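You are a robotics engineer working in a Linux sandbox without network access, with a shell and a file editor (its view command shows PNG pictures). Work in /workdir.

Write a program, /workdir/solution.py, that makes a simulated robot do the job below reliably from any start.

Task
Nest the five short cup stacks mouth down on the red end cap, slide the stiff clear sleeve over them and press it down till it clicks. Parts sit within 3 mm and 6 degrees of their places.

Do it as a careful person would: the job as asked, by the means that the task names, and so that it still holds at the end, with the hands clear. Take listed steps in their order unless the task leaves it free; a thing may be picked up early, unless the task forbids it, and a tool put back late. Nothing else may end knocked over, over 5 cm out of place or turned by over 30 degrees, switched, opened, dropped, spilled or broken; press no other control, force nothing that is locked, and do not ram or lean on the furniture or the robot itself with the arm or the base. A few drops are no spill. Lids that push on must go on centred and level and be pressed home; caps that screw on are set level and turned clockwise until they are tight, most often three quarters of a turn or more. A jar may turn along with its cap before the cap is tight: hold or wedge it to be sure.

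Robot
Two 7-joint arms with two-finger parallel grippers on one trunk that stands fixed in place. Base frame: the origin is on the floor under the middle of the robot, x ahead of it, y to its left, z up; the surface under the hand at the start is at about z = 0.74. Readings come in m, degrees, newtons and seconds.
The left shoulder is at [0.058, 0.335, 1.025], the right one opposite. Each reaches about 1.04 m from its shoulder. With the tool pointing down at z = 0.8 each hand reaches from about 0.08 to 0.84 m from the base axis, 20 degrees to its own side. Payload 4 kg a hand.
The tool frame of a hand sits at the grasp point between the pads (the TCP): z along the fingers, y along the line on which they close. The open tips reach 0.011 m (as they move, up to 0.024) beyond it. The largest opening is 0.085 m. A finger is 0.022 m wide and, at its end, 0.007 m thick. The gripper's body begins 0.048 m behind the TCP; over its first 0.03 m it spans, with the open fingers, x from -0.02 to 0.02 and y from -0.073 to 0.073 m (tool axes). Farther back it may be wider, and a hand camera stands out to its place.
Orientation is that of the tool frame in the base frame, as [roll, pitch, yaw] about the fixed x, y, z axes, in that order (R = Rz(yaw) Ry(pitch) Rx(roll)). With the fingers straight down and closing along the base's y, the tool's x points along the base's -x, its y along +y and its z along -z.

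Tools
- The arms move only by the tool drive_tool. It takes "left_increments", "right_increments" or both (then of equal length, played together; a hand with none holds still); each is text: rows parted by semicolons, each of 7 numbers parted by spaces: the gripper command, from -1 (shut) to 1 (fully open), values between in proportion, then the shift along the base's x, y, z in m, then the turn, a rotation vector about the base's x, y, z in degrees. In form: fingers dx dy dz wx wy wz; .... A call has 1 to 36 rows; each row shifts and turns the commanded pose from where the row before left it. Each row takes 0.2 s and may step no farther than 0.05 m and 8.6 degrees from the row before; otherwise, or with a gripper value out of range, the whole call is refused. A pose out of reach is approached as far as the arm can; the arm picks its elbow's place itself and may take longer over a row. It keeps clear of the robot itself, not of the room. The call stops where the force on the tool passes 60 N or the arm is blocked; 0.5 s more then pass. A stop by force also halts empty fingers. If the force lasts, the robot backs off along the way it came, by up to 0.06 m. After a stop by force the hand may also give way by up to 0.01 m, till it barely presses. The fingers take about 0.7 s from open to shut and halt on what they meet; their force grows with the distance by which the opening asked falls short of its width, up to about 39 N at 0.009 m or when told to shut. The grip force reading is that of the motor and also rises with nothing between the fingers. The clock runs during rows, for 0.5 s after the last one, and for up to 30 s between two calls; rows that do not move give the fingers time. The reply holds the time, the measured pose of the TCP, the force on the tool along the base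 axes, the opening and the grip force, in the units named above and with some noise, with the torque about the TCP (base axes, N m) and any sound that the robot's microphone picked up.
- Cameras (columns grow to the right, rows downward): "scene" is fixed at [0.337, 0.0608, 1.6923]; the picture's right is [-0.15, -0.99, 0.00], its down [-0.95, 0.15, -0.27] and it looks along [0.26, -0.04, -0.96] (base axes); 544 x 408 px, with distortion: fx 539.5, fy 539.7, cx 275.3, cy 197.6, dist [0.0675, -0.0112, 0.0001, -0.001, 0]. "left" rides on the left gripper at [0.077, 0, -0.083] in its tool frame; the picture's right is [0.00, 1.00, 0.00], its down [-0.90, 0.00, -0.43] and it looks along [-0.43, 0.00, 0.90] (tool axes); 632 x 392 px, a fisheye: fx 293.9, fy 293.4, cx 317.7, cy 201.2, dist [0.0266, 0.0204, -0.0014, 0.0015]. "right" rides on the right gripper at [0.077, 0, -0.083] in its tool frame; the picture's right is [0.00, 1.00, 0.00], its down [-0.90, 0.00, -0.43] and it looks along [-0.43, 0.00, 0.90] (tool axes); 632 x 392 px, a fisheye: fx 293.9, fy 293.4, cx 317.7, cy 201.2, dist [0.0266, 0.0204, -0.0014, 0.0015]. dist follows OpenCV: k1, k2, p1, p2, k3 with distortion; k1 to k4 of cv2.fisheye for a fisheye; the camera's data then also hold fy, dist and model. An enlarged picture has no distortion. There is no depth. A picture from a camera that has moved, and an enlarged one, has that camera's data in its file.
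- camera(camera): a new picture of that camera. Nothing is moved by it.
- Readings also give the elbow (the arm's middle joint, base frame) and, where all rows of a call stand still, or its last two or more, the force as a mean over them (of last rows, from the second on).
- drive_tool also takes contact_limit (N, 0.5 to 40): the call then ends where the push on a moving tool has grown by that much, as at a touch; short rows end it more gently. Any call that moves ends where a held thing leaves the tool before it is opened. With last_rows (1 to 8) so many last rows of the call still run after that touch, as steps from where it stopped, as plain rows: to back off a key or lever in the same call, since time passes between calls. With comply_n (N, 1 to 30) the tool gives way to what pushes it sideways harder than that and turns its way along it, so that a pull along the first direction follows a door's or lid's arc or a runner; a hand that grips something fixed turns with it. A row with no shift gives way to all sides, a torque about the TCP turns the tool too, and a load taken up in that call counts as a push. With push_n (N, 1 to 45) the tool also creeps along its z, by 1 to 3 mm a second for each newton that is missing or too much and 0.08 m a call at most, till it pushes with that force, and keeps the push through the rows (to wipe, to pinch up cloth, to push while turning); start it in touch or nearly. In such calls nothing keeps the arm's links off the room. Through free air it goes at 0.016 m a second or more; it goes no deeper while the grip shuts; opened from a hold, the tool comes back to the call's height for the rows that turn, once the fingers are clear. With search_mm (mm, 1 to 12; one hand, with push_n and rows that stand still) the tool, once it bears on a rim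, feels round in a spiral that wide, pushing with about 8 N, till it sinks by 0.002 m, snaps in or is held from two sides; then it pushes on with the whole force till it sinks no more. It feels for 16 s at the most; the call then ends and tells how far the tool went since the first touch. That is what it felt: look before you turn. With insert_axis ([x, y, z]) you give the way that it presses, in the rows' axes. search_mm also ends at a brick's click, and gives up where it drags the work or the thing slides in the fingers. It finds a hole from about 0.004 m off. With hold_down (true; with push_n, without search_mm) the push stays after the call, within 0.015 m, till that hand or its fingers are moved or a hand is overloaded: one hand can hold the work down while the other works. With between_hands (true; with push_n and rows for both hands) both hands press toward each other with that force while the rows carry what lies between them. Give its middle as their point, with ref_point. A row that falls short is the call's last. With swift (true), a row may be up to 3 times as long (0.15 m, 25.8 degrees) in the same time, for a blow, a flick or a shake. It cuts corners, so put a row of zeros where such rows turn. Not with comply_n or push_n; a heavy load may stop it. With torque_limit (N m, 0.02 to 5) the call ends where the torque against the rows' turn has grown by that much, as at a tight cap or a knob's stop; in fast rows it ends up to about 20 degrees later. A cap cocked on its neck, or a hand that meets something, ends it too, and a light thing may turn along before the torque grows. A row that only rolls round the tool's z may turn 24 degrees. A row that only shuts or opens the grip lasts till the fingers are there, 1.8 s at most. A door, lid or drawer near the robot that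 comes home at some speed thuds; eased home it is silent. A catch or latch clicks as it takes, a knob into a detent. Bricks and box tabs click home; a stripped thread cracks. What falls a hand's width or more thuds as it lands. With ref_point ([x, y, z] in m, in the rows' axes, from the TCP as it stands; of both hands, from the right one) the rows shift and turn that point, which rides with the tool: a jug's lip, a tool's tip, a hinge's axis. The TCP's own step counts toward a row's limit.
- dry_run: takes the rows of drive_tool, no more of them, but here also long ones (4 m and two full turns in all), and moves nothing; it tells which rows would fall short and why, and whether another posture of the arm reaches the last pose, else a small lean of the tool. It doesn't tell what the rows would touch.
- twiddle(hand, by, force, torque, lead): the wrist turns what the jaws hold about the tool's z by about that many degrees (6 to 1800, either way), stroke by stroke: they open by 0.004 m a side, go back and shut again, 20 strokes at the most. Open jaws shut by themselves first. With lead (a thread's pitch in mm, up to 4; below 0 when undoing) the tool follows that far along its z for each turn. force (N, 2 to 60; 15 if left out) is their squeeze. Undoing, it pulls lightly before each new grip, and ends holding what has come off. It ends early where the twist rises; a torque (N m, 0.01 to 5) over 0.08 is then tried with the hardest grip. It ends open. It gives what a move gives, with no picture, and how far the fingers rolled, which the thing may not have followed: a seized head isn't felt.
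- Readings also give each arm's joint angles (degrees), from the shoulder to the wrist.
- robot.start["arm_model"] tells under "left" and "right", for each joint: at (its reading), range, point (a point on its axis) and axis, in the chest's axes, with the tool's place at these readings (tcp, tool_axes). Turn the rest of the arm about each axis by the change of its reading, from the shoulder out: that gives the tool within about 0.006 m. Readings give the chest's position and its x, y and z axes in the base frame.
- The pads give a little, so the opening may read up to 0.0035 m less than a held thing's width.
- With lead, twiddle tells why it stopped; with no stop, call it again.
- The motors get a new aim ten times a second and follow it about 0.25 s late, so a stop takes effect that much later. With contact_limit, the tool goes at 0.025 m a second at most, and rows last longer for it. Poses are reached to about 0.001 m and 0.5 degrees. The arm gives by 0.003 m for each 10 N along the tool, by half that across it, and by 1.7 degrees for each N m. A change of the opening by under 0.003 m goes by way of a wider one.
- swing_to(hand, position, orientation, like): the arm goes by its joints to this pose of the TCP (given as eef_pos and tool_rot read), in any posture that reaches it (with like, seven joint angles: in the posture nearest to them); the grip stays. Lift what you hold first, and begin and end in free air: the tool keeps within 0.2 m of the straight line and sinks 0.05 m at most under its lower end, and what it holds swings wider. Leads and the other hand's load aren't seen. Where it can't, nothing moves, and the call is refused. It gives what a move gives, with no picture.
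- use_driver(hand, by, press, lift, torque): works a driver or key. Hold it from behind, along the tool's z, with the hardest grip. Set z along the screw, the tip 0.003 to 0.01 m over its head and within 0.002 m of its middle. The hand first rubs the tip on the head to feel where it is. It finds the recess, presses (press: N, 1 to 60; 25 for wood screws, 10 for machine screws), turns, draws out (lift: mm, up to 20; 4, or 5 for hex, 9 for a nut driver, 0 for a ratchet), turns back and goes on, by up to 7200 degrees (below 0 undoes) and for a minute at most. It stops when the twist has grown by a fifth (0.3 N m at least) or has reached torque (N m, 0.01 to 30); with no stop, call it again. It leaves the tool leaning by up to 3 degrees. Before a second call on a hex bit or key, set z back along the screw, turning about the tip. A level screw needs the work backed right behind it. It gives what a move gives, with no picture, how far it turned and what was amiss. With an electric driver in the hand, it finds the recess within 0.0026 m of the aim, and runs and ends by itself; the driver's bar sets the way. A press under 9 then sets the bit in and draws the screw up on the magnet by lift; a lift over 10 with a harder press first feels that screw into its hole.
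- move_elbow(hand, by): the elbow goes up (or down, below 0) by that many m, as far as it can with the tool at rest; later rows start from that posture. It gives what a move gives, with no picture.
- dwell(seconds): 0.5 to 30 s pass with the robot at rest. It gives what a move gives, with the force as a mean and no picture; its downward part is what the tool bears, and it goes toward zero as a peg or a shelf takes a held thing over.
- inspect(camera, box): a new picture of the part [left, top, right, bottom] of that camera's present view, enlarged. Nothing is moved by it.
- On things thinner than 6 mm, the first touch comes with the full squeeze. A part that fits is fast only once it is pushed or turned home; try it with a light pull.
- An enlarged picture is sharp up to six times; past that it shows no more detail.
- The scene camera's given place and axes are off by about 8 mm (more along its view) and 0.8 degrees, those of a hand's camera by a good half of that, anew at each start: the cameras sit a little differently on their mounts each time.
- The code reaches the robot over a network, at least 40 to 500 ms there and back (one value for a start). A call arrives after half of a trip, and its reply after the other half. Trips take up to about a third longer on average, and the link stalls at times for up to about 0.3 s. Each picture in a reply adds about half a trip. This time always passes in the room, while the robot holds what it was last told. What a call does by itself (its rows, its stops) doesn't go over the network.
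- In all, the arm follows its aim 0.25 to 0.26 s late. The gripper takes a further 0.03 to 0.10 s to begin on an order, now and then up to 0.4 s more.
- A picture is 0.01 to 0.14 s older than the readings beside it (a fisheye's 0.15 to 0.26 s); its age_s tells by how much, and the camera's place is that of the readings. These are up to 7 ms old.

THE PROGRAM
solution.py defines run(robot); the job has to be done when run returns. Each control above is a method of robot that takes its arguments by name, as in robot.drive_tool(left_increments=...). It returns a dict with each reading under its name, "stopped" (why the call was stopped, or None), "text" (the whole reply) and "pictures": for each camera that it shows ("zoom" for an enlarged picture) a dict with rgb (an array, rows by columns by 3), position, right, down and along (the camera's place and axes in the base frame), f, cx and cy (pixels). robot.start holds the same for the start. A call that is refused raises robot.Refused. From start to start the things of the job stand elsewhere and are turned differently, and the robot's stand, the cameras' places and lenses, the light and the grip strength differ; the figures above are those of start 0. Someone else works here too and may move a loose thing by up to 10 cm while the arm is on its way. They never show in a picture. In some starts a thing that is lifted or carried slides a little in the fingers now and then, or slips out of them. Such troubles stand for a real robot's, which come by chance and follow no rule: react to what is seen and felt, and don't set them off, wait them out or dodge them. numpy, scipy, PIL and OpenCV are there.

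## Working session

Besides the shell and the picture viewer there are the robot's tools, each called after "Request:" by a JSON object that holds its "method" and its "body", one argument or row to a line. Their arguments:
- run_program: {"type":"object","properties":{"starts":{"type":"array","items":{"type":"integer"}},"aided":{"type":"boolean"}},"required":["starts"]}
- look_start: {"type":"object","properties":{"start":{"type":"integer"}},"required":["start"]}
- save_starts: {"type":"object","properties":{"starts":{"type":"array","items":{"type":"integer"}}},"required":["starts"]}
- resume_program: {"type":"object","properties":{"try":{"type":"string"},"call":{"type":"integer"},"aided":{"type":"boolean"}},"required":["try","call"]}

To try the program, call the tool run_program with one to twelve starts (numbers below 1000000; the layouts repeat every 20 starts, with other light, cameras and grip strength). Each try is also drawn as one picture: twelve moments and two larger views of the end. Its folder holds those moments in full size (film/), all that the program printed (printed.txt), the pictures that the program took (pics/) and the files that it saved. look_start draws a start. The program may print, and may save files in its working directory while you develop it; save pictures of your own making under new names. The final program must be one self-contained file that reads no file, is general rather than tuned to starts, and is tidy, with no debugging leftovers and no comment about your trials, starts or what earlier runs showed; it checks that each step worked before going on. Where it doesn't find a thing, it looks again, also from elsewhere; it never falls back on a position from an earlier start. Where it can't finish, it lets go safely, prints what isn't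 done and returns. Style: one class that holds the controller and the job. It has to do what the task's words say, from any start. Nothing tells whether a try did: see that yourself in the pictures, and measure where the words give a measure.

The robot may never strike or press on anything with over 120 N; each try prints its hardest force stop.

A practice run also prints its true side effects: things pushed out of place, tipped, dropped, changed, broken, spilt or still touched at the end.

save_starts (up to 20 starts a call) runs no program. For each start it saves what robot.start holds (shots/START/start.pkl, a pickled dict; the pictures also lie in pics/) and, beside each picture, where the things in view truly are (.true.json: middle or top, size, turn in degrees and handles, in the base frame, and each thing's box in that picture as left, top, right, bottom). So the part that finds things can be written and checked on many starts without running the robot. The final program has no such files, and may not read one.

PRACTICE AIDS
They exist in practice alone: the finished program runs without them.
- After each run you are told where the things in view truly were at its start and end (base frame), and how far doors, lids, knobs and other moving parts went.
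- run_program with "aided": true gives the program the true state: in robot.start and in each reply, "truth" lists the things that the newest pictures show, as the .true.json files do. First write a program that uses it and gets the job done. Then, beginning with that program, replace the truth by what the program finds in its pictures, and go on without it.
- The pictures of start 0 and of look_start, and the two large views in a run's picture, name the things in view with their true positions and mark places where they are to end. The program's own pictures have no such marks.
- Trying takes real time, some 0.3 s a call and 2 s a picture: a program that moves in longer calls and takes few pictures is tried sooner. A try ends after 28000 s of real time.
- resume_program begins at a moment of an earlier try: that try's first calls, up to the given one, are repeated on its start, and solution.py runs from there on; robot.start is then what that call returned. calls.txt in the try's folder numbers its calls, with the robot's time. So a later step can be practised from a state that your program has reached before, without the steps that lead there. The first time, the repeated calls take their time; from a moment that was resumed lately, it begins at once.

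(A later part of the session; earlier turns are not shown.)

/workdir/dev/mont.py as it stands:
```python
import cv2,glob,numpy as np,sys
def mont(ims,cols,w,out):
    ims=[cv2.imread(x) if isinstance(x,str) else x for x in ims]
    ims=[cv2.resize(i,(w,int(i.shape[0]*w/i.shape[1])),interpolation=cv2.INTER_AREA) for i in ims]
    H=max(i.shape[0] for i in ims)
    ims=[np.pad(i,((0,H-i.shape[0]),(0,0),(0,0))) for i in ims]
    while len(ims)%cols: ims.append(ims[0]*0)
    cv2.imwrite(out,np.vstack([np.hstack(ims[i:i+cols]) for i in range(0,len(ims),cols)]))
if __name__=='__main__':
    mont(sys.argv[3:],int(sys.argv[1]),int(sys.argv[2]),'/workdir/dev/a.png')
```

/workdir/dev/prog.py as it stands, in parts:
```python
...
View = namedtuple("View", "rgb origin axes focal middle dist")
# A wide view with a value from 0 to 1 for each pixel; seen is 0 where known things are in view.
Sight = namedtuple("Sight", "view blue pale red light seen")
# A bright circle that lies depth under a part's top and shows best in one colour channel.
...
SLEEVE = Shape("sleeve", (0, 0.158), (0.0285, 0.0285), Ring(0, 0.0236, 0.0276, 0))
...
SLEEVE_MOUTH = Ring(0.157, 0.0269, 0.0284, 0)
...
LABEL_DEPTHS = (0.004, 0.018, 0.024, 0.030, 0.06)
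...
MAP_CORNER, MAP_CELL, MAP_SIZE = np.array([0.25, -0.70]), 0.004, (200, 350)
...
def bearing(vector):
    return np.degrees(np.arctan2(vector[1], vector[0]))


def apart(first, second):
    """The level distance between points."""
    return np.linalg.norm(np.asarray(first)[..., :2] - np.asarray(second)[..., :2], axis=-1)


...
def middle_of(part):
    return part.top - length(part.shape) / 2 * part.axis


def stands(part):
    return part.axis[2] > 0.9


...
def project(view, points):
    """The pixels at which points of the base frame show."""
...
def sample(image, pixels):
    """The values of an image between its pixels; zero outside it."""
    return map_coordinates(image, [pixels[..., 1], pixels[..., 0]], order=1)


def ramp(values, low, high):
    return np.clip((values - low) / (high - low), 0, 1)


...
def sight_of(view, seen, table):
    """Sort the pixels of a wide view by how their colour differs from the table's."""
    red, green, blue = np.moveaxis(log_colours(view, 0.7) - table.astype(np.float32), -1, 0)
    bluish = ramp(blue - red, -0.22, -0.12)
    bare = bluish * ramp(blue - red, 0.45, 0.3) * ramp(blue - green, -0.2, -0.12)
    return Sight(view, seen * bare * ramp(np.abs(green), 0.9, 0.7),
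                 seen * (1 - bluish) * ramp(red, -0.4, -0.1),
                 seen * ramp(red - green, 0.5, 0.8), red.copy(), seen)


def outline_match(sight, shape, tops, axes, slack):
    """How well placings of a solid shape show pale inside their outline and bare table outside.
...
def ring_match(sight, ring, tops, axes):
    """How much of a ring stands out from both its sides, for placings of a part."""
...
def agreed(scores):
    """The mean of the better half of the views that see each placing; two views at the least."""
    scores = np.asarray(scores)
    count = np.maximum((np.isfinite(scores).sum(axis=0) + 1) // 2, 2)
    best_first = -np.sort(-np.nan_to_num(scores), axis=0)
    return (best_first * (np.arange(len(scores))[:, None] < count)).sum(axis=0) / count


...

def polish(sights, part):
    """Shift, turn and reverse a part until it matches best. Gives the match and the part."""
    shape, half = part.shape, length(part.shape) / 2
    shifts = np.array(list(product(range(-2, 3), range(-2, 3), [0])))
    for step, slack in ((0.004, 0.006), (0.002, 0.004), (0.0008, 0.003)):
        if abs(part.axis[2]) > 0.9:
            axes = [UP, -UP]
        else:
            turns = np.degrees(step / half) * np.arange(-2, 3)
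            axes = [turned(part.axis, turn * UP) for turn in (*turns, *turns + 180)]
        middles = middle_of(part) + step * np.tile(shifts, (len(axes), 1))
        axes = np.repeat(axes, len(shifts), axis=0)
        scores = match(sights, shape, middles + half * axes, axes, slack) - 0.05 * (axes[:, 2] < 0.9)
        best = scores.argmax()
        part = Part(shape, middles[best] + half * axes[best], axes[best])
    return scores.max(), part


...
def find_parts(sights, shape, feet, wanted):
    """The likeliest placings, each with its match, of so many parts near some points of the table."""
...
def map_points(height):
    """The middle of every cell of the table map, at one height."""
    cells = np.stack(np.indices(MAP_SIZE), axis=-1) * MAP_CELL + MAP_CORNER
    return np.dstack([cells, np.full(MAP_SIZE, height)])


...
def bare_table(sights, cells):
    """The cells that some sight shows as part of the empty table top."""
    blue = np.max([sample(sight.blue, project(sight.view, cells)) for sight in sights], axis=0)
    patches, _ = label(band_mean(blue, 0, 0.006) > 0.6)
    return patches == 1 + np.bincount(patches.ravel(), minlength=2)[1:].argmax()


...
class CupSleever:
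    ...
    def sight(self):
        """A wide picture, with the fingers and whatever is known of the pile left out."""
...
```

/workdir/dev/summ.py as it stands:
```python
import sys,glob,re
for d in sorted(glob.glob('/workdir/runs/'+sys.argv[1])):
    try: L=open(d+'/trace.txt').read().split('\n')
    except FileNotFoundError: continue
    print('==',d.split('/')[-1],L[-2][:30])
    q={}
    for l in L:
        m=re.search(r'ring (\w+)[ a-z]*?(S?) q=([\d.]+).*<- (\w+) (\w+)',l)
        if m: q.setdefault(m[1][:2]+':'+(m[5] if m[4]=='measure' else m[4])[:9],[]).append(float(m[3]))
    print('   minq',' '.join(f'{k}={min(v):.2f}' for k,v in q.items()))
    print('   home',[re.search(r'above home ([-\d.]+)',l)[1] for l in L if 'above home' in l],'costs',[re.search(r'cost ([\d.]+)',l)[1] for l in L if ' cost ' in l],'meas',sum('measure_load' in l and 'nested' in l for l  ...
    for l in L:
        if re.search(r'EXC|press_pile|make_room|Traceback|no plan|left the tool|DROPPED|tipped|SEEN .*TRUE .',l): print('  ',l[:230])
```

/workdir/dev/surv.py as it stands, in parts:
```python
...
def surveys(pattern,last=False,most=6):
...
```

```bash
cd /workdir/dev; python3 summ.py '017_start1[89]' | cut -c1-260; python3 summ.py '014*' | cut -c1-200 | grep -v minq
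```

```text
== 017_start18 [470 1206.9] cpu 438.603097453
   minq en:find_cap=0.97 en:calibrate=0.92 fi:straddle=0.65 fi:measure_l=0.56 fi:inspect_p=0.88 cl:straddle=0.74 cl:inspect_p=0.47
   home ['1.1', '11.9', '23.1', '7.9'] costs ['1.6', '0.0', '0.2', '0.0', '0.0', '12.7', '0.0', '0.2'] meas 5
   [ 60 127.0]    ! None stopped in row 4 (left hand): the held thing left the tool; the comman [0.6372, -0.0333, 0.7897] [-0.6, 0.7, 0.5]
   [ 84 168.3]    ! None stopped in row 4 (left hand): the held thing left the tool; the comman [0.6476, 0.1499, 0.7891] [0.1, -0.1, 1.5]
   [ 89 176.9]    DROPPED cup stack on 1 from cap 1 height 95
   [ 89 176.9]    EXC RuntimeError('dropped on purpose')
   [ 95 189.5] press_pile left nested 1
   [127 272.8]    ! None stopped in row 4 (left hand): the held thing left the tool; the comman [0.7305, 0.2681, 0.7879] [-0.4, -0.6, 0.0]
   [180 369.2]    DROPPED cup stack on 4 from cap 88 height 155
   [180 369.2]    EXC RuntimeError('dropped on purpose')
   [212 434.4]    SEEN c[533 128 761]@-57/-0.1 n=2 TRUE f[0.532, 0.127, 0.763]/98
   [214 466.1]    tipped [ 5.4 -8.3 -1.3] -> [573.2 237.2 805.6] [ 0.  0. 10.] grip 0.017 z [-3.4  5.3 -7.8] [ 5.7  6.3 -5.3] x [ 4.2 -6.5 -6.3] [3.5 3.9 8.5]
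   [287 612.8]    DROPPED sleeve on 5 from cap 91 height 177
   [287 612.8]    EXC RuntimeError('dropped on purpose')
   [320 684.9]    SEEN s[772 -30 767]@82/0.0 n=1 TRUE s[0.777, -0.032, 0.768]/90
   [321 719.3]    no plan
   [321 719.3]    no plan
   [350 785.0]    SEEN s[771 -31 767]@83/0.0 n=1 TRUE s[0.777, -0.032, 0.768]/90
   [351 814.9]    no plan
   [351 814.9]    no plan
   [379 874.3]    SEEN s[771 -31 767]@91/0.0 n=1 TRUE s[0.777, -0.032, 0.768]/90
   [380 901.3]    no plan
   [380 901.3]    no plan
   [409 967.9]    SEEN s[772 -31 767]@83/0.0 n=1 TRUE s[0.777, -0.032, 0.768]/90
   [410 1002.3]    no plan
   [410 1002.3]    no plan
   [440 1068.4]    SEEN s[772 -31 767]@83/0.0 n=1 TRUE s[0.777, -0.032, 0.768]/90
   [441 1102.9]    no plan
   [441 1102.9]    no plan
   [469 1172.4]    SEEN s[772 -31 767]@83/0.0 n=1 TRUE s[0.777, -0.032, 0.768]/90
   [470 1206.9]    no plan
   [470 1206.9]    no plan
   [470 1206.9] Traceback (most recent call last):
== 017_start19 [411 876.4] cpu 344.543015174
   minq en:find_cap=0.90 en:calibrate=0.94 fi:straddle=0.88 fi:measure_l=0.58 fi:inspect_p=0.89 cl:straddle=0.70 cl:inspect_p=0.29
   home ['1.1', '1.4', '1.7', '5.3'] costs ['0.9', '0.0', '1.2', '1.0', '0.9', '0.2'] meas 5
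   [ 90 147.8]    DROPPED cup stack on 1 from cap 1 height 93
   [ 90 147.8]    EXC RuntimeError('dropped on purpose')
   [ 96 158.3] press_pile right nested 1
   [214 361.4]    DROPPED sleeve on 5 from cap 89 height 178
   [214 361.4]    EXC RuntimeError('dropped on purpose')
   [247 420.9]    SEEN  n=0 TRUE s[0.79, -0.11, 0.768]/90
   [247 420.9]    EXC RuntimeError('a sleeve is missing')
   [279 506.3]    SEEN  n=0 TRUE s[0.79, -0.11, 0.768]/90
   [279 506.3]    EXC RuntimeError('a sleeve is missing')
   [311 590.3]    SEEN  n=0 TRUE s[0.79, -0.11, 0.768]/90
   [311 590.3]    EXC RuntimeError('a sleeve is missing')
   [343 674.2]    SEEN  n=0 TRUE s[0.79, -0.11, 0.768]/90
   [343 674.2]    EXC RuntimeError('a sleeve is missing')
   [376 763.3]    SEEN  n=0 TRUE s[0.79, -0.11, 0.768]/90
   [376 763.3]    EXC RuntimeError('a sleeve is missing')
   [408 841.1]    SEEN  n=0 TRUE s[0.79, -0.11, 0.768]/90
   [408 841.1]    EXC RuntimeError('a sleeve is missing')
   [411 876.4] Traceback (most recent call last):
== 014_start200 [353 652.3] cpu 74.720731886
   home ['4.7', '7.0', '3.9', '4.6', '7.7', '0.7'] costs ['1.0', '8.8', '1.4', '0.8', '0.0', '0.2', '0.0', '0.0', '0.2'] meas 8
   [ 68 126.1]    ! None stopped in row 6 (left hand): the held thing left the tool; the comman [0.6704, -0.0155, 0.8324] [-0.3, -0.2, -0.6]
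   [ 68 126.1]    EXC RuntimeError('the cup stack slipped out of the fingers')
   [103 218.9]    tipped [-3.6  9.3 -1.3] -> [717.1 127.4 805.9] [ 0.  0. 10.] grip 0.017 z [ 2.6 -6.8 -6.8] [ 6.3  4.4 -6.4] x [-2.5  6.3 -7.3] [5.3 3.7 7.7]
   [113 243.6]    ! None stopped in row 15 (right hand): the held thing left the tool; the comm [0.6571, 0.0843, 0.8464] [0.3, 0.1, 1.5]
   [113 243.6]    EXC RuntimeError('the cup stack slipped out of the fingers')
   [207 395.4]    ! None stopped in row 1 (left hand): the held thing left the tool; the comman [0.6355, 0.0894, 0.9057] [-0.4, -1.1, 0.1]
   [207 395.4]    EXC RuntimeError('the cup stack slipped out of the fingers')
   [240 459.9]    ! None stopped in row 4 (left hand): the held thing left the tool; the comman [0.6272, 0.0901, 0.7895] [0.3, 0.1, 0.1]
== 014_start201 [221 339.1] cpu 19.356674409
   home ['0.1', '3.2', '8.0', '4.0', '3.9', '0.8'] costs ['0.7', '0.0', '0.0', '0.0', '0.0', '0.4'] meas 6
== 014_start202 [225 347.8] cpu 21.207703426
   home ['0.9', '4.3', '3.1', '3.0', '3.0', '0.2'] costs ['0.9', '0.0', '0.3', '0.2', '0.0', '0.2'] meas 6
== 014_start203 [264 497.0] cpu 28.31939266600
   home ['0.1', '0.2', '1.9', '-0.5', '4.9', '1.0'] costs ['0.8', '0.6', '0.4', '1.5', '0.0', '6.7', '0.2'] meas 6
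   [159 297.8]    no plan
== 014_start204 [279 457.5] cpu 37.647817655
   home ['0.1', '1.6', '-0.6', '-0.3', '22.9', '0.8'] costs ['0.9', '0.9', '0.2', '0.3', '1.3', '0.2', '0.2', '0.0'] meas 6
   [ 56 105.1]    EXC RuntimeError('a cup stack is no longer where it was')
   [194 320.7]    ! None stopped in row 7 (left hand): the held thing left the tool; the comman [0.6337, -0.0088, 0.949] [-0.1, -0.3, 0.5]
   [194 320.7]    EXC RuntimeError('the cup stack slipped out of the fingers')
== 014_start205 [297 444.9] cpu 37.94275367900
   home ['0.1', '1.8', '0.0', '0.5', '4.4', '1.1'] costs ['0.9', '0.8', '1.1', '0.0', '0.0', '0.2', '0.0', '0.2'] meas 7
   [ 79 125.7]    EXC RuntimeError('a cup stack is no longer where it was')
   [232 337.8]    EXC RuntimeError('the sleeve is not where it should be')
== 014_start206 [225 366.7] cpu 21.90371954899
   home ['-0.1', '1.9', '1.4', '0.6', '0.7', '0.6'] costs ['1.0', '0.0', '0.2', '0.0', '0.1', '0.2'] meas 6
== 014_start207 [227 372.5] cpu 20.752292522
   home ['1.3', '11.0', '0.4', '3.6', '5.5', '0.5'] costs ['0.7', '0.0', '0.7', '0.2', '0.2', '0.2'] meas 6
== 014_start208 [239 353.1] cpu 25.51658245600
   home ['0.7', '3.2', '0.3', '10.2', '0.7'] costs ['1.8', '0.4', '0.4', '0.4', '0.5', '0.0'] meas 5
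   [173 250.8]    ! None stopped in row 6 (left hand): the held thing left the tool; the comman [0.7193, -0.069, 0.9472] [0.0, -0.4, -0.1]
   [173 250.8]    EXC RuntimeError('the cup stack slipped out of the fingers')
   [179 263.1] press_pile left nested 4
== 014_start209 [1147 2590.0] cpu 685.77464233
   home ['0.1', '1.4', '0.1', '4.4', '3.7', '-0.4', '-1.4'] costs ['0.9', '0.2', '0.2', '0.2', '0.2', '0.0', '0.2', '8.5', '9.4', '8.3', '12.5', '6.6', '9.1', '0.2', '0.2', '5.6', '8.8', '1.0', '8.9',
   [146 249.0]    ! thud stopped in row 6 (left hand): the held thing left the tool; the comman [0.6043, 0.0259, 0.9257] [-0.3, 0.7, 0.5]
   [146 249.0]    EXC RuntimeError('the cup stack slipped out of the fingers')
   [236 398.1]    ! thud stopped in row 8 (right hand): the held thing left the tool; the comma [0.6701, -0.1758, 1.0488] [-0.1, 0.6, -0.2]
   [236 398.1]    EXC RuntimeError('the sleeve slipped out of the fingers')
   [271 482.2]    tipped [3.5 9.4 0. ] -> [527.9 172.3 767.8] [-3.1  9.5  0. ] grip 0.13 z [ 1.8  4.7 -8.7] [-1.5  4.8 -8.7] x [3.1 8.1 5. ] [-2.7  8.2  5. ]
   [288 519.7] press_pile right nested 5
   [324 612.0]    tipped [-3.   9.5  0. ] -> [669.9 185.3 897.3] [ 0.  0. 10.] grip 0.023 z [ 1.9 -6.1 -7.7] [ 3.7  6.7 -6.4] x [ 2.3 -7.3  6.4] [-3.1 -5.6 -7.7]
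   [335 637.0]    ! None stopped in row 1 (left hand): the held thing left the tool; the comman [0.6713, 0.186, 0.9178] [0.3, 0.4, 0.2]
   [335 637.0]    EXC RuntimeError('the sleeve slipped out of the fingers')
   [345 654.3] press_pile left nested 5
   [386 747.3]    tipped [-8.8  4.7 -1.3] -> [523.  137.6 806.3] [ 0.  0. 10.] grip 0.017 z [ 7.3 -3.9 -5.7] [-0.8  6.6 -7.4] x [ 5.  -2.7  8.2] [ 0.9 -7.4 -6.7]
   [432 868.1]    tipped [-1.5  9.8 -1.3] -> [548.6  23.5 806.3] [ 0.  0. 10.] grip 0.017 z [ 1.  -6.2 -7.8] [ 7.2 -4.5 -5.3] x [-1.2  7.7 -6.3] [ 4.5 -2.8  8.5]
   [437 883.0]    ! None stopped in row 4 (left hand): the held thing left the tool; the comman [0.5174, 0.16, 0.7674] [-1.2, -0.1, 0.3]
   [476 974.6]    tipped [ 9.4 -3.2 -1.3] -> [ 538.3 -184.4  757.9] [-3.1 -9.4 -1.3] grip 0.035 z [ 5.8 -2.  -7.9] [-1.9 -5.8 -7.9] x [ 7.5 -2.6  6.1] [-2.4 -7.5  6.1]
   [523 1100.8]    tipped [-3.2 -9.4 -1.3] -> [ 523.  -266.9  806.3] [ 0.  0. 10.] grip 0.017 z [ 2.7  7.8 -5.7] [-4.  -5.4 -7.4] x [1.9 5.4 8.2] [ 4.4  6.  -6.7]
   [540 1135.5] press_pile right nested 4
   [589 1223.3] press_pile right nested 5
   [601 1247.7] press_pile left nested 5
   [611 1266.4]    EXC RuntimeError('the pile is not complete')
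   [644 1358.8]    tipped [ 9.7 -2.1 -1.3] -> [ 517.  -142.6  757.9] [-3.1 -9.4 -1.3] grip 0.035 z [ 6.  -1.3 -7.9] [-1.9 -5.8 -7.9] x [ 7.7 -1.7  6.1] [-2.4 -7.5  6.1]
   [690 1500.3]    tipped [-3.2 -9.4 -1.3] -> [ 523.  -266.9  806.3] [ 0.  0. 10.] grip 0.017 z [ 2.7  7.8 -5.7] [-4.  -5.4 -7.4] x [1.9 5.4 8.2] [ 4.4  6.  -6.7]
   [708 1535.8] press_pile right nested 4
   [750 1619.0]    ! None stopped in row 7 (right hand): the held thing left the tool; the comma [0.6731, -0.0642, 0.9085] [1.0, 0.1, -0.1]
   [750 1619.0]    EXC RuntimeError('the cup stack slipped out of the fingers')
   [756 1630.6] press_pile right nested 4
   [793 1734.9]    tipped [-8.6 -4.9 -1.3] -> [521.7   4.  757.9] [-8.  -5.8 -1.3] grip 0.017 z [ 4.   2.2 -8.9] [ 3.7  2.7 -8.9] x [7.8 4.4 4.6] [7.2 5.2 4.6]
   [808 1764.7] press_pile right nested 4
   [845 1863.6]    tipped [-7.8 -6.1 -1.3] -> [ 523.  -266.9  806.3] [ 0.  0. 10.] grip 0.017 z [ 6.5  5.1 -5.7] [-4.  -5.4 -7.4] x [4.5 3.5 8.2] [ 4.4  6.  -6.7]
   [862 1899.7] press_pile right nested 4
   [916 1992.6]    EXC RuntimeError('a cup stack is missing')
   [949 2089.9]    tipped [ 0.6  9.9 -1.3] -> [517.  -79.4 757.9] [-3.1  9.4 -1.3] grip 0.017 z [-0.1 -1.2 -9.9] [ 0.4 -1.2 -9.9] x [-0.6 -9.9  1.3] [ 3.1 -9.4  1.3]
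   [994 2210.6]    tipped [-3.2  9.4 -1.3] -> [548.6  23.5 806.3] [ 0.  0. 10.] grip 0.017 z [ 2.4 -6.9 -6.8] [ 6.2  4.5 -6.4] x [-2.2  6.4 -7.3] [5.2 3.8 7.7]
   [1041 2329.4]    tipped [ 0.   9.9 -1.3] -> [ 542.1 -194.8  757.9] [-3.1  9.4 -1.3] grip 0.017 z [-0.  -1.3 -9.9] [ 2.8 -0.3 -9.6] x [-0.  -9.9  1.3] [ 3.1 -9.4  1.3]
   [1086 2444.5]    tipped [-3.2  9.4 -1.3] -> [ 527.2 -111.   806.3] [ 0.  0. 10.] grip 0.017 z [ 2.4 -6.9 -6.8] [ 6.9  3.3 -6.4] x [-2.2  6.4 -7.3] [5.8 2.8 7.7]
   [1094 2463.4]    ! None stopped in row 1 (right hand): the held thing left the tool; the comma [0.5467, -0.2059, 0.7788] [0.4, 0.1, -0.5]
   [1094 2463.4]    EXC RuntimeError('the cup stack slipped out of the fingers')
   [1128 2546.2]    tipped [-3.1  9.4 -1.3] -> [519.9 -64.7 806.3] [ 0.  0. 10.] grip 0.017 z [ 2.  -6.  -7.8] [ 7.3  4.3 -5.3] x [-2.4  7.4 -6.3] [4.6 2.7 8.5]
== 014_start210 [222 327.2] cpu 21.137608765
   home ['0.2', '4.8', '7.4', '4.6', '5.4', '0.8'] costs ['0.7', '0.5', '0.0', '0.0', '0.0', '0.2'] meas 6
== 014_start211 [234 408.4] cpu 20.56995557900
   home ['1.1', '1.0', '4.8', '1.3', '5.4', '1.1'] costs ['7.1', '7.4', '6.7', '1.7', '0.5', '0.0'] meas 6
```

View /workdir/dev/a.png

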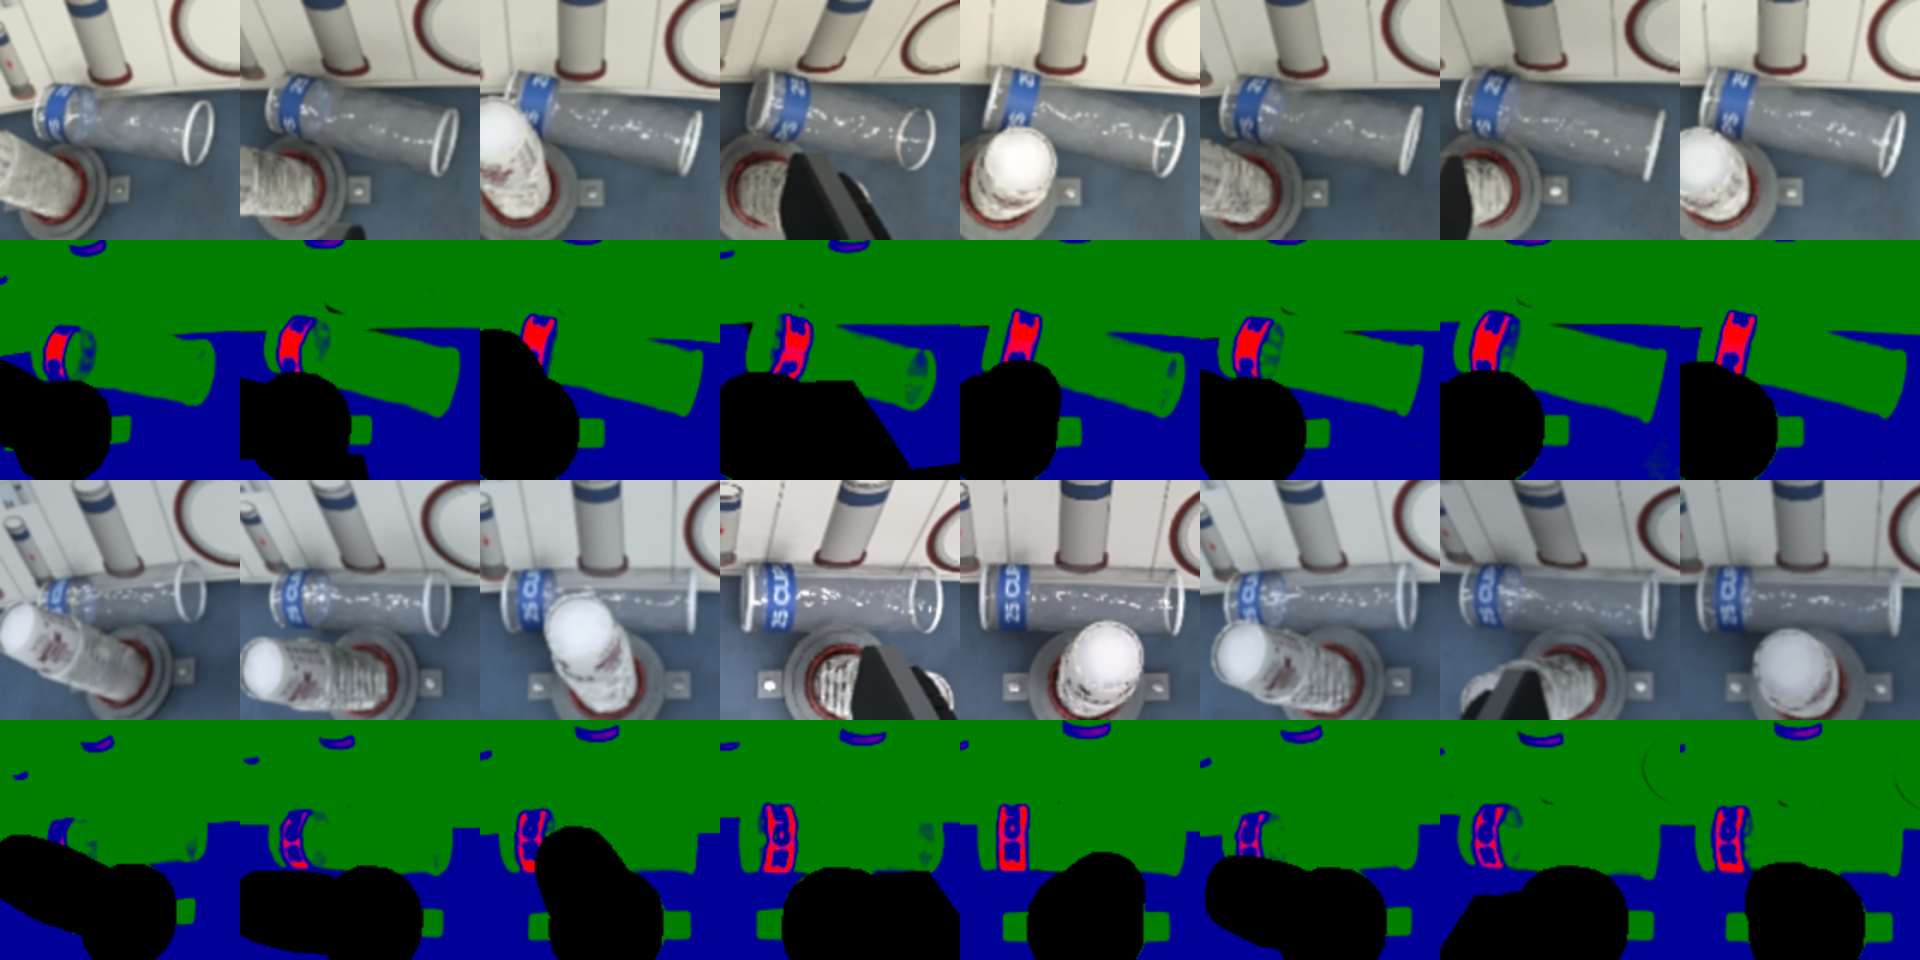

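```bash
cd /workdir/dev; cat t7.py; python3 - <<'E'
import pickle
S=pickle.load(open('/tmp/surv2.pkl','rb'))
for n,c,si,cap,T in S: print(n,[t for t in T if 'clear' in t['name']])
E
cat replay.py; cat exp_lay.py; cat exp_mouth.py
```

```text
import pickle
from surv import *
S=[x for p in ('011_start8','012*') for x in surveys(p,last=True)]+[x for x in surveys('009_start107')][1:2]
S+=[x for p in ('008*','009*') for x in list(surveys(p))[:2] if x[0]!='009_start107'][:4]
S+=list(surveys('013_start0'))[1:7:2]+list(surveys('013_start1'))[1:5:2]+list(surveys('013_start5'))[2:9:2]
print([(x[0],x[1]) for x in S])
pickle.dump([(n,c,[tuple(s._replace(view=tuple(s.view))) for s in si],cap,t) for n,c,si,cap,t in S],open('/tmp/surv.pkl','wb'))
017_start18 [{'name': 'stiff clear sleeve', 'centre': [0.777, -0.032, 0.768], 'size': [0.057, 0.057, 0.158], 'yaw': 166.0, 'tilt': 90, 'foot_top_z': [0.736, 0.8]}]
017_start19 [{'name': 'stiff clear sleeve', 'centre': [0.79, -0.11, 0.768], 'size': [0.057, 0.057, 0.158], 'yaw': 178.0, 'tilt': 90, 'foot_top_z': [0.737, 0.799]}]
017_start13 [{'name': 'stiff clear sleeve', 'centre': [0.594, -0.563, 0.768], 'size': [0.057, 0.057, 0.158], 'yaw': 65.0, 'tilt': 90, 'foot_top_z': [0.73, 0.806]}]
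"""python3 replay.py RUNDIR [solution]: feeds the logged replies to a solution; writes into RUNDIR/replay"""
import sys,pickle,os,cv2,numpy as np
def unpack(o):
    o=dict(o)
    if o.get('pictures'): o['pictures']={k:dict(p,rgb=cv2.imdecode(p['rgb'],1)) for k,p in o['pictures'].items()}
    return o
class Fake:
    class Refused(Exception): pass
    def __init__(s,log): s.log=log; s.i=0; s.start=unpack(log[0][2])
    def __getattr__(s,name):
        def call(**kw):
            s.i+=1; n,k,o=s.log[s.i]
            assert n==name,(s.i,n,name)
            return unpack(o)
        return call
if __name__=='__main__':
    d=os.path.abspath(sys.argv[1]); log=pickle.load(open(d+'/log.pkl','rb')); src=open(sys.argv[2] if len(sys.argv)>2 else '/workdir/solution.py').read()
    os.makedirs(d+'/replay',exist_ok=True); os.chdir(d+'/replay'); g={'__name__':'x'}; exec(src,g); g['run'](Fake(log))

def _lay(c):
    import random
    for c.hand in SIDES: c.park()
    c.calibrate(c.find_cap()); c.survey()
    rnd = random.Random(int(c.robot.start['left_eef_pos'][0] * 1e4))
    stacks = [p for p in c.parts if p.shape is STACK]; rnd.shuffle(stacks)
    todo = [p for p in c.parts if p.shape is SLEEVE] + stacks[:2]
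    for part in todo:
        c.park()
        g = TOP_GRIPS[part.shape]._replace(leans=(46, 40, 52))
        axes = list(lying_axes(part.shape, 16)); rnd.shuffle(axes)
        for axis in axes:
            goals = c.free_places(part.shape, [axis], [0.11, 0.13, 0.15, 0.2], 0.002); rnd.shuffle(goals)
            plan = next(filter(c.can_follow, c.plans(part, goals[:4], [g], 150)[:4]), None)
            if plan: break
        else: _w('cannot lay'); continue
        _pl(c, plan)
        try:
            c.pick(plan); c.move(no_lower(c.pose, c.table + length(part.shape) + 0.03))
            pose = holding(c.load, plan.place.turn, plan.goal)
            c.travel(raised(pose, 0.015), c.table + length(part.shape) + 0.03)
            c.shift(raised(pose, -0.01), pace=0.002, contact_limit=3); c.parts.append(in_base(c.load, c.pose)); c.release()
        except RuntimeError as e:
            _w('trouble', e); c.back_off(); break
    c.park(); _w('LAID'); c.parts = []; c.survey(); c.park()
CupSleever.run = _lay

_pr = CupSleever.plan_rearranging
def _plan_rearranging(self, part):
    global RIGHTING_LEANS, TURNING_LEANS
    keep = RIGHTING_LEANS, TURNING_LEANS
    if not _STATE.get('once'): RIGHTING_LEANS = TURNING_LEANS = ()
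    _STATE['once'] = 1
    p = _pr(self, part); RIGHTING_LEANS, TURNING_LEANS = keep
    return p or _pr(self, part)
CupSleever.plan_rearranging = _plan_rearranging
_fc = CupSleever.find_cap
def _find_cap(self): return np.array([0.67, -0.065, 0.7645])
def _cal(self, cap):
    self.cap = self.pile = cap; self.table = cap[2] - 0.025; self.nested = 5
    self.mount_errors = {'left': np.r_[np.array([-5.4, 4., 12.1]) / 1e3, -.6, -.6, .2], 'right': np.r_[np.array([0.2, 1.2, -7.8]) / 1e3, 0, -.1, 0]}
    self.pile = self.seat(4)
CupSleever.find_cap = _find_cap; CupSleever.calibrate = _cal
ROUNDS = 4
```

```bash
cd /workdir/dev; cp prog.py prog_v4.py; python3 - <<'E'
s=open('prog.py').read()
s=s.replace('"view blue pale red light seen")','"view blue vivid pale red light seen")')
s=s.replace('''    return Sight(view, seen * bare * ramp(np.abs(green), 0.9, 0.7),
                 seen * (1''','''    return Sight(view, seen * bare * ramp(np.abs(green), 0.9, 0.7),
                 seen * cv2.dilate(ramp(blue - red, 0.1, 0.25), np.ones((3, 3))),
                 seen * (1''')
open('prog.py','w').write(s)
E
cat > t7.py <<'E'
import pickle
from surv import *
S=[x for p in ('011_start8','012*') for x in surveys(p,last=True)]+[x for x in surveys('009_start107')][1:2]
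S+=[x for p in ('008*','009*') for x in list(surveys(p))[:2] if x[0]!='009_start107'][:4]
S+=list(surveys('013_start0'))[1:7:2]+list(surveys('013_start1'))[1:5:2]+list(surveys('013_start5'))[2:9:2]
for p in ('017_start12','017_start14','017_start15','017_start16','017_start17','014_start209'):
    L=[x for x in surveys(p,most=12) if any('clear' in t['name'] and t['tilt']>60 for t in x[4])]
    S+=L[:2]
S+=[list(surveys(p,most=12))[k] for p,k in (('017_start18',-1),('017_start18',-4),('017_start19',-1),('017_start19',-3),('017_start13',-1))]
print([(x[0],x[1]) for x in S],len(S))
pickle.dump([(n,c,[tuple(s._replace(view=tuple(s.view))) for s in si],cap,t) for n,c,si,cap,t in S],open('/tmp/surv.pkl','wb'))
E
time python3 t7.py; free -g
```

```text
[('011_start8', 119), ('012_start11', 117), ('012_start13', 116), ('012_start16', 117), ('012_start2', 98), ('012_start3', 118), ('012_start5', 120), ('009_start107', 119), ('008_start100', 40), ('008_start111', 40), ('009_start102', 39), ('009_start103', 40), ('013_start0', 73), ('013_start0', 221), ('013_start0', 304), ('013_start1', 71), ('013_start1', 253), ('013_start5', 196), ('013_start5', 311), ('013_start5', 391), ('013_start5', 489), ('017_start12', 264), ('017_start12', 308), ('017_start16', 223), ('017_start16', 268), ('017_start17', 221), ('017_start18', 443), ('017_start18', 353), ('017_start19', 382), ('017_start19', 317), ('017_start13', 416)] 31
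               total        used        free      shared  buff/cache   available
Mem:               3           0           3           0           0           3
Swap:              0           0           0
real	2m35.980s
user	1m38.486s
sys	0m48.236s
```

```bash
cd /workdir/dev; ls -la /tmp/surv.pkl; python3 - <<'E'
import pickle,os
S=pickle.load(open('/tmp/surv.pkl','rb'))
os.makedirs('/tmp/sv',exist_ok=True)
for i,s in enumerate(S): pickle.dump(s,open(f'/tmp/sv/{i:02d}.pkl','wb'))
E
rm /tmp/surv.pkl /tmp/surv2.pkl
cat > t12.py <<'E'
import pickle,time,sys,glob
from prog import *
import prog
np.set_printoptions(precision=2,suppress=True,linewidth=200)
W=[float(x) for x in sys.argv[2].split(',')]
def label_match(sight, tops, axes):
    pixels = project(sight.view, np.stack([tops - depth * axes for depth in LABEL_DEPTHS]))
    band = sample(sight.vivid, pixels[1:-1]).mean(axis=0) * sample(sight.pale, pixels[[0,-1]]).prod(axis=0)
    return np.where(sample(sight.seen, pixels).min(axis=0) > 0.9, band, np.nan)
def comps(sights,tops,axes,slack):
    return np.array([agreed([outline_match(s,SLEEVE,tops,axes,slack)[0] for s in sights]),agreed([label_match(s,tops,axes) for s in sights]),agreed([ring_match(s,SLEEVE_MOUTH,tops,axes) for s in sights]) if W[2] or len(tops)==1 else 0*tops[:,0],agreed([ring_match(s,SLEEVE.ring,tops,axes) for s in sights]) if W[3] or len(tops)==1 else 0*tops[:,0]])
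m0=prog.match
def match(sights,shape,tops,axes,slack):
    if shape is SLEEVE and abs(axes[0,2])<0.5 and W[0]: return np.array(W)@comps(sights,tops,axes,slack)
    return m0(sights,shape,tops,axes,slack)
prog.match=match
for f in sorted(glob.glob('/tmp/sv/*.pkl'))[int(sys.argv[1])::2]:
    n,c,si,cap,T=pickle.load(open(f,'rb'))
    t=[t for t in T if 'clear' in t['name']]
    if not t or t[0]['tilt']<60: continue
    t=t[0]
    sights=[Sight(View(*s[0]),*s[1:]) for s in si]
    cells=map_points(cap[2]-0.025); t0=time.time()
    bare=bare_table(sights,cells); near=(distance_transform_edt(~bare)*MAP_CELL<0.045)&(apart(cells,cap)>0.05)
    C=sorted(find_parts(sights,SLEEVE,cells[near],1),key=lambda e:-e[0])
    tr=[(s,p) for s,p in C if apart(middle_of(p),t['centre'])<0.04 and not stands(p)][:1]; fa=[(s,p) for s,p in C if apart(middle_of(p),t['centre'])>0.08][:1]
    print(f[-6:-4],n,c,len(si),*[f"T{s:.2f} {comps(sights,p.top[None],p.axis[None],.003)[:,0]} e{np.linalg.norm(middle_of(p)-t['centre'])*1e3:.0f} @{bearing(p.axis):.0f} a{(bearing(p.axis)-t['yaw']+45)%90-45:.0f}" for s,p in tr],*[f"F{s:.2f} {comps(sights,p.top[None],p.axis[None],.003)[:,0]} z{p.axis[2]:.0f}" for s,p in fa],f'{time.time()-t0:.0f}s')
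E
cat > t12.sh <<'E'
(python3 t12.py 0 "$@" > /tmp/a.txt &  python3 t12.py 1 "$@" > /tmp/b.txt; wait); cat /tmp/a.txt /tmp/b.txt | sort
E
export OMP_NUM_THREADS=1 OPENBLAS_NUM_THREADS=1; sh t12.sh 0,0,0,0; echo; sh t12.sh 0.5,0.25,0.25,0
```

```text
-rw-r--r-- 1 agent agent 1645705920 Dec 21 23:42 /tmp/surv.pkl
00 011_start8 119 6 T0.69 [0.88 0.51 0.74 0.36] e2 @68 a0 F0.19 [0.29 0.   0.01 0.02] z0 19s
01 012_start11 117 6 T0.74 [0.79 0.77 0.84 0.33] e2 @94 a-0 F0.28 [0.33 0.   0.   0.06] z0 19s
02 012_start13 116 6 T0.71 [0.78 0.59 0.73 0.23] e2 @-134 a1 F0.29 [0.34 0.   0.   0.  ] z0 21s
03 012_start16 117 6 T0.73 [0.78 0.79 0.55 0.36] e1 @179 a-1 F0.27 [0.32 0.   0.   0.  ] z0 21s
04 012_start2 98 6 T0.69 [0.74 0.99 0.73 0.38] e1 @157 a-1 F0.25 [0.37 0.   0.   0.  ] z0 23s
05 012_start3 118 6 T0.71 [0.85 0.53 0.57 0.45] e1 @-91 a-1 F0.21 [0.26 0.   0.01 0.16] z0 24s
06 012_start5 120 6 T0.77 [0.86 0.66 0.86 0.43] e1 @135 a0 F0.22 [0.27 0.   0.   0.02] z0 24s
20 013_start5 489 6 T0.59 [0.79 0.22 0.   0.43] e13 @-94 a13 F0.16 [0.42 0.   0.   0.06] z0 22s
21 017_start12 264 12 T0.59 [0.8  0.61 0.74 0.49] e2 @-73 a1 F0.16 [0.03 0.   0.01 0.22] z1 43s
22 017_start12 308 12 T0.66 [0.81 0.75 0.61 0.42] e2 @-109 a-1 F0.15 [0.4  0.   0.   0.02] z0 42s
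23 017_start16 223 12 T0.61 [0.83 0.5  0.83 0.45] e1 @-65 a-2 F0.18 [0.03 0.   0.01 0.25] z1 44s
24 017_start16 268 12 T0.72 [0.81 0.56 0.83 0.53] e1 @107 a-1 F0.17 [0.   0.   0.   0.25] z1 38s
25 017_start17 221 12 T0.65 [0.78 0.63 0.79 0.48] e1 @-100 a0 F0.16 [0.41 0.   0.05 0.  ] z0 35s
26 017_start18 443 12 T0.42 [0.5  0.49 0.49 0.  ] e5 @83 a7 F0.15 [0.4  0.   0.04 0.  ] z0 35s
27 017_start18 353 12 T0.39 [0.47 0.69 0.27 0.  ] e7 @91 a15 F0.14 [0.  0.  0.  0.2] z1 35s
28 017_start19 382 12 T0.26 [0.32 0.69 0.39 0.26] e3 @92 a4 F0.15 [0.39 0.   0.05 0.06] z0 39s
29 017_start19 317 12 T0.26 [0.31 0.71 0.34 0.3 ] e3 @95 a7 F0.15 [0.39 0.   0.06 0.06] z0 41s
30 017_start13 416 12 T0.20 [0.27 0.   0.16 0.  ] e26 @3 a28 F0.21 [0.26 0.   0.   0.01] z0 43s
Still running in the background as job /tmp/bash_jobs.1000/1f43744da5c4 (pid 5054).
```

```bash
tail -19 /tmp/bash_jobs.1000/1f43744da5c4/stdout; cat /tmp/bash_jobs.1000/1f43744da5c4/stderr
```

```text
00 011_start8 119 6 T0.70 [0.88 0.51 0.74 0.39] e3 @67 a-0 F0.18 [0.43 0.   0.07 0.01] z0 24s
01 012_start11 117 6 T0.76 [0.75 0.9  0.82 0.5 ] e2 @93 a-1 F0.21 [0.08 0.   0.02 0.36] z-1 23s
02 012_start13 116 6 T0.70 [0.8  0.55 0.87 0.23] e2 @-135 a0 F0.23 [0.54 0.   0.05 0.  ] z0 24s
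03 012_start16 117 6 T0.68 [0.76 0.83 0.58 0.29] e1 @179 a-1 F0.20 [0.48 0.   0.03 0.  ] z0 24s
04 012_start2 98 6 T0.77 [0.73 1.   0.82 0.29] e1 @158 a0 F0.21 [0.52 0.   0.   0.  ] z0 26s
05 012_start3 118 6 T0.66 [0.82 0.55 0.66 0.29] e1 @-91 a-1 F0.27 [0.26 0.76 0.01 0.02] z0 27s
06 012_start5 120 6 T0.77 [0.86 0.68 0.87 0.44] e1 @135 a0 F0.20 [0.51 0.   0.   0.01] z0 29s
20 013_start5 489 6 T0.46 [0.8  0.   0.45 0.  ] e13 @86 a13 F0.17 [0.41 0.   0.04 0.  ] z0 27s
21 017_start12 264 12 T0.70 [0.78 0.63 0.79 0.44] e3 @-73 a1 F0.16 [0.4  0.   0.03 0.  ] z0 54s
22 017_start12 308 12 T0.74 [0.8  0.75 0.8  0.31] e2 @-109 a-1 F0.16 [0.39 0.   0.06 0.  ] z0 50s
23 017_start16 223 12 T0.70 [0.83 0.49 0.85 0.45] e1 @-64 a-1 F0.23 [0.1  0.79 0.11 0.12] z0 52s
24 017_start16 268 12 T0.72 [0.78 0.65 0.86 0.33] e2 @108 a-0 F0.17 [0.   0.   0.   0.25] z1 47s
25 017_start17 221 12 T0.70 [0.78 0.63 0.79 0.48] e1 @-100 a0 F0.17 [0.41 0.   0.05 0.  ] z0 43s
26 017_start18 443 12 T0.60 [0.53 0.69 0.86 0.17] e1 @77 a1 F0.20 [0.13 0.75 0.01 0.04] z0 52s
27 017_start18 353 12 T0.59 [0.54 0.67 0.81 0.18] e1 @77 a1 F0.21 [0.12 0.79 0.02 0.02] z0 52s
28 017_start19 382 12 T0.48 [0.36 0.8  0.6  0.41] e3 @89 a1 F0.22 [0.16 0.74 0.   0.06] z0 55s
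29 017_start19 317 12 T0.45 [0.36 0.73 0.57 0.44] e3 @89 a1 F0.22 [0.15 0.74 0.01 0.04] z0 54s
30 017_start13 416 12 T0.35 [0.06 0.92 0.57 0.07] e18 @-18 a7 F0.17 [0.4  0.   0.06 0.  ] z0 47s
```

```bash
cd /workdir/dev; python3 - <<'E'
import pickle
from prog import *
from mont import mont
n,c,si,cap,T=pickle.load(open('/tmp/sv/20.pkl','rb')); sights=[Sight(View(*s[0]),*s[1:]) for s in si]
t=[t for t in T if 'clear' in t['name']][0]; print(cap,T)
ims=[]
for raw in (1,0):
  for s in sights:
    c=project(s.view,np.array(t['centre'])).astype(int); h=80
    im=s.view.rgb[...,::-1].astype(float) if raw else np.dstack([s.blue*0.6,s.pale*0.5,s.vivid])*255
    im=np.pad(im,((100,100),(100,100),(0,0))); x,y=np.clip(c,-20,[650,410])+100
    ims.append(cv2.resize(im[y-h:y+h,x-h:x+h].astype(np.uint8),None,fx=2,fy=2,interpolation=1))
mont(ims,6,260,'a.png')
E
```

```text
[ 0.6695 -0.065   0.7635] [{'name': 'five-cup stack', 'centre': [0.67, -0.064, 0.869], 'size': [0.05, 0.05, 0.067], 'yaw': -125.0, 'tilt': 0, 'foot_top_z': [0.836, 0.903]}, {'name': 'five-cup stack', 'centre': [0.67, -0.063, 0.827], 'size': [0.05, 0.05, 0.067], 'yaw': -158.0, 'tilt': 0, 'foot_top_z': [0.794, 0.861]}, {'name': 'five-cup stack', 'centre': [0.67, -0.064, 0.785], 'size': [0.05, 0.05, 0.067], 'yaw': 23.0, 'tilt': 0, 'foot_top_z': [0.752, 0.819]}, {'name': 'five-cup stack', 'centre': [0.67, -0.063, 0.806], 'size': [0.05, 0.05, 0.067], 'yaw': -180.0, 'tilt': 0, 'foot_top_z': [0.773, 0.84]}, {'name': 'five-cup stack', 'centre': [0.67, -0.063, 0.848], 'size': [0.05, 0.05, 0.067], 'yaw': -59.0, 'tilt': 0, 'foot_top_z': [0.815, 0.882]}, {'name': 'stiff clear sleeve', 'centre': [0.668, -0.171, 0.779], 'size': [0.057, 0.057, 0.158], 'yaw': -17.0, 'tilt': 99, 'foot_top_z': [0.73, 0.829]}]
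```

View /workdir/dev/a.png

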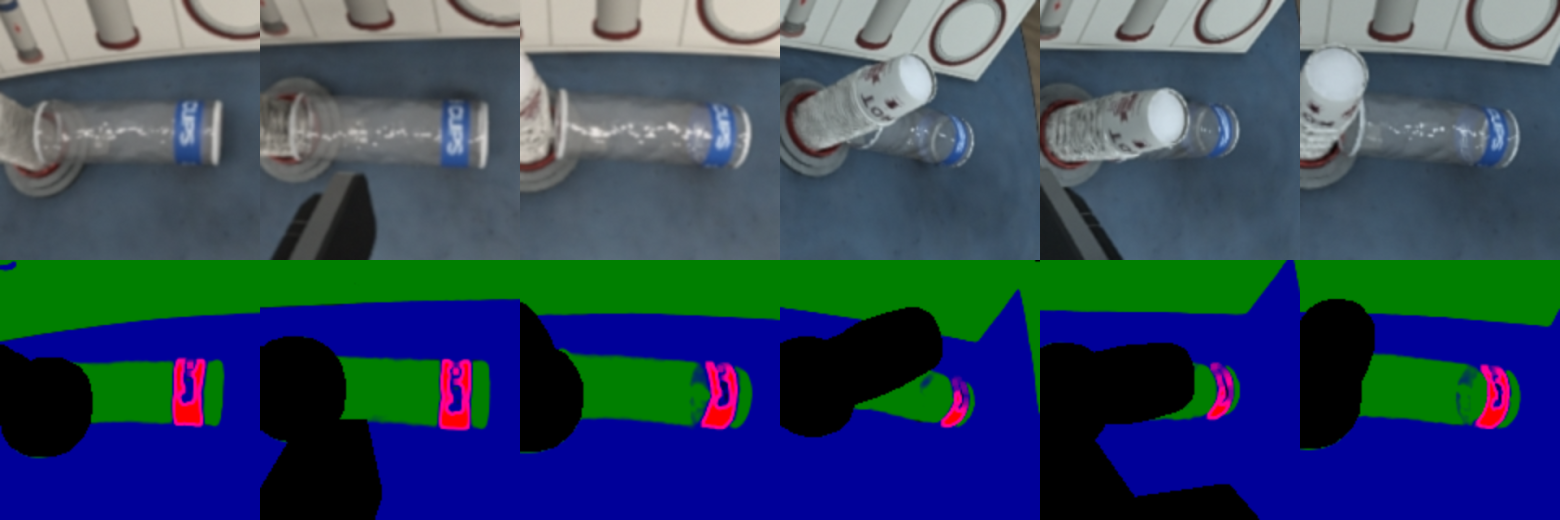

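```bash
cd /workdir/dev; python3 - <<'E'
s=open('prog.py').read()
s=s.replace('''    return Sight(view, seen * bare * ramp(np.abs(green), 0.9, 0.7),
                 seen * cv2.dilate(ramp(blue - red, 0.1, 0.25), np.ones((3, 3))),
                 seen * (1 - bluish) * ramp(red, -0.4, -0.1),
''','''    vivid = cv2.morphologyEx(ramp(blue - red, 0.1, 0.25), cv2.MORPH_CLOSE, np.ones((11, 11)))
    return Sight(view, seen * bare * ramp(np.abs(green), 0.9, 0.7), seen * vivid,
                 seen * (1 - bluish) * ramp(red, -0.4, -0.1),
''')
a=s.index('def label_match'); b=s.index('def polish')
s=s[:a]+'''def label_match(sight, tops, axes):
    """How well lying placings of the sleeve show its vivid blue label between pale stretches."""
    pixels = project(sight.view, np.stack([tops - depth * axes for depth in LABEL_DEPTHS]))
    band = sample(sight.vivid, pixels[1:-1]).mean(axis=0)
    beside = sample(sight.pale, pixels[[0, -1]]).prod(axis=0)
    return np.where(sample(sight.seen, pixels).min(axis=0) > 0.9, band * beside, np.nan)


def match(sights, shape, tops, axes, slack):
    """How well the sights bear out placings of a part that all stand or all lie, from 0 to 1."""
    if shape is SLEEVE:
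        rim = agreed([ring_match(sight, SLEEVE_MOUTH, tops, axes) for sight in sights])
        if abs(axes[0, 2]) > 0.5:
            top = agreed([ring_match(sight, shape.ring, tops, axes) for sight in sights])
            return 0.7 * top + 0.3 * rim
    fits, holes = zip(*(outline_match(sight, shape, tops, axes, slack) for sight in sights))
    if shape is SLEEVE:
        band = agreed([label_match(sight, tops, axes) for sight in sights])
        return 0.5 * agreed(fits) + 0.25 * (band + rim)
    return agreed(fits) - 3 * np.mean(holes, axis=0)


'''+s[b:]
open('prog.py','w').write(s)
t=open('t12.py').read()
t=t.replace("    sights=[Sight(View(*s[0]),*s[1:]) for s in si]\n","    sights=[Sight(View(*s[0]),*s[1:]) for s in si]\n    sights=[s._replace(vivid=cv2.morphologyEx(cv2.erode(s.vivid,np.ones((3,3))),cv2.MORPH_CLOSE,np.ones((11,11)))) for s in sights]\n")
t=t.replace("[int(sys.argv[1])::2]:","[int(sys.argv[1])::2]:\n    if int(f[-6:-4]) not in (0,2,5,6,20,23,26,29,30,21): continue")
open('t12.py','w').write(t)
E
export OMP_NUM_THREADS=1 OPENBLAS_NUM_THREADS=1; sh t12.sh 0,0,0,0
```

```text
00 011_start8 119 6 T0.74 [0.89 0.63 0.77 0.42] e2 @68 a1 F0.18 [0.43 0.   0.07 0.01] z0 27s
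02 012_start13 116 6 T0.76 [0.86 0.63 0.87 0.37] e2 @-134 a1 F0.23 [0.54 0.   0.05 0.  ] z0 24s
05 012_start3 118 6 T0.70 [0.83 0.68 0.67 0.3 ] e1 @-91 a-1 F0.29 [0.27 0.78 0.02 0.02] z0 28s
06 012_start5 120 6 T0.77 [0.85 0.7  0.87 0.45] e2 @135 a0 F0.20 [0.51 0.   0.   0.01] z0 23s
20 013_start5 489 6 T0.48 [0.79 0.56 0.   0.43] e13 @-94 a13 F0.17 [0.41 0.   0.04 0.  ] z0 24s
21 017_start12 264 12 T0.69 [0.78 0.59 0.79 0.44] e3 @-73 a1 F0.16 [0.4  0.   0.03 0.  ] z0 44s
23 017_start16 223 12 T0.72 [0.83 0.55 0.85 0.45] e1 @-64 a-1 F0.21 [0.04 0.88 0.09 0.13] z0 52s
26 017_start18 443 12 T0.57 [0.53 0.55 0.86 0.17] e1 @77 a1 F0.19 [0.12 0.71 0.01 0.07] z0 52s
29 017_start19 317 12 T0.46 [0.35 0.74 0.61 0.37] e4 @89 a1 F0.22 [0.15 0.76 0.01 0.04] z0 54s
30 017_start13 416 12 T0.37 [0.03 0.96 0.67 0.08] e11 @-18 a7 F0.17 [0.4  0.   0.06 0.  ] z0 53s
```

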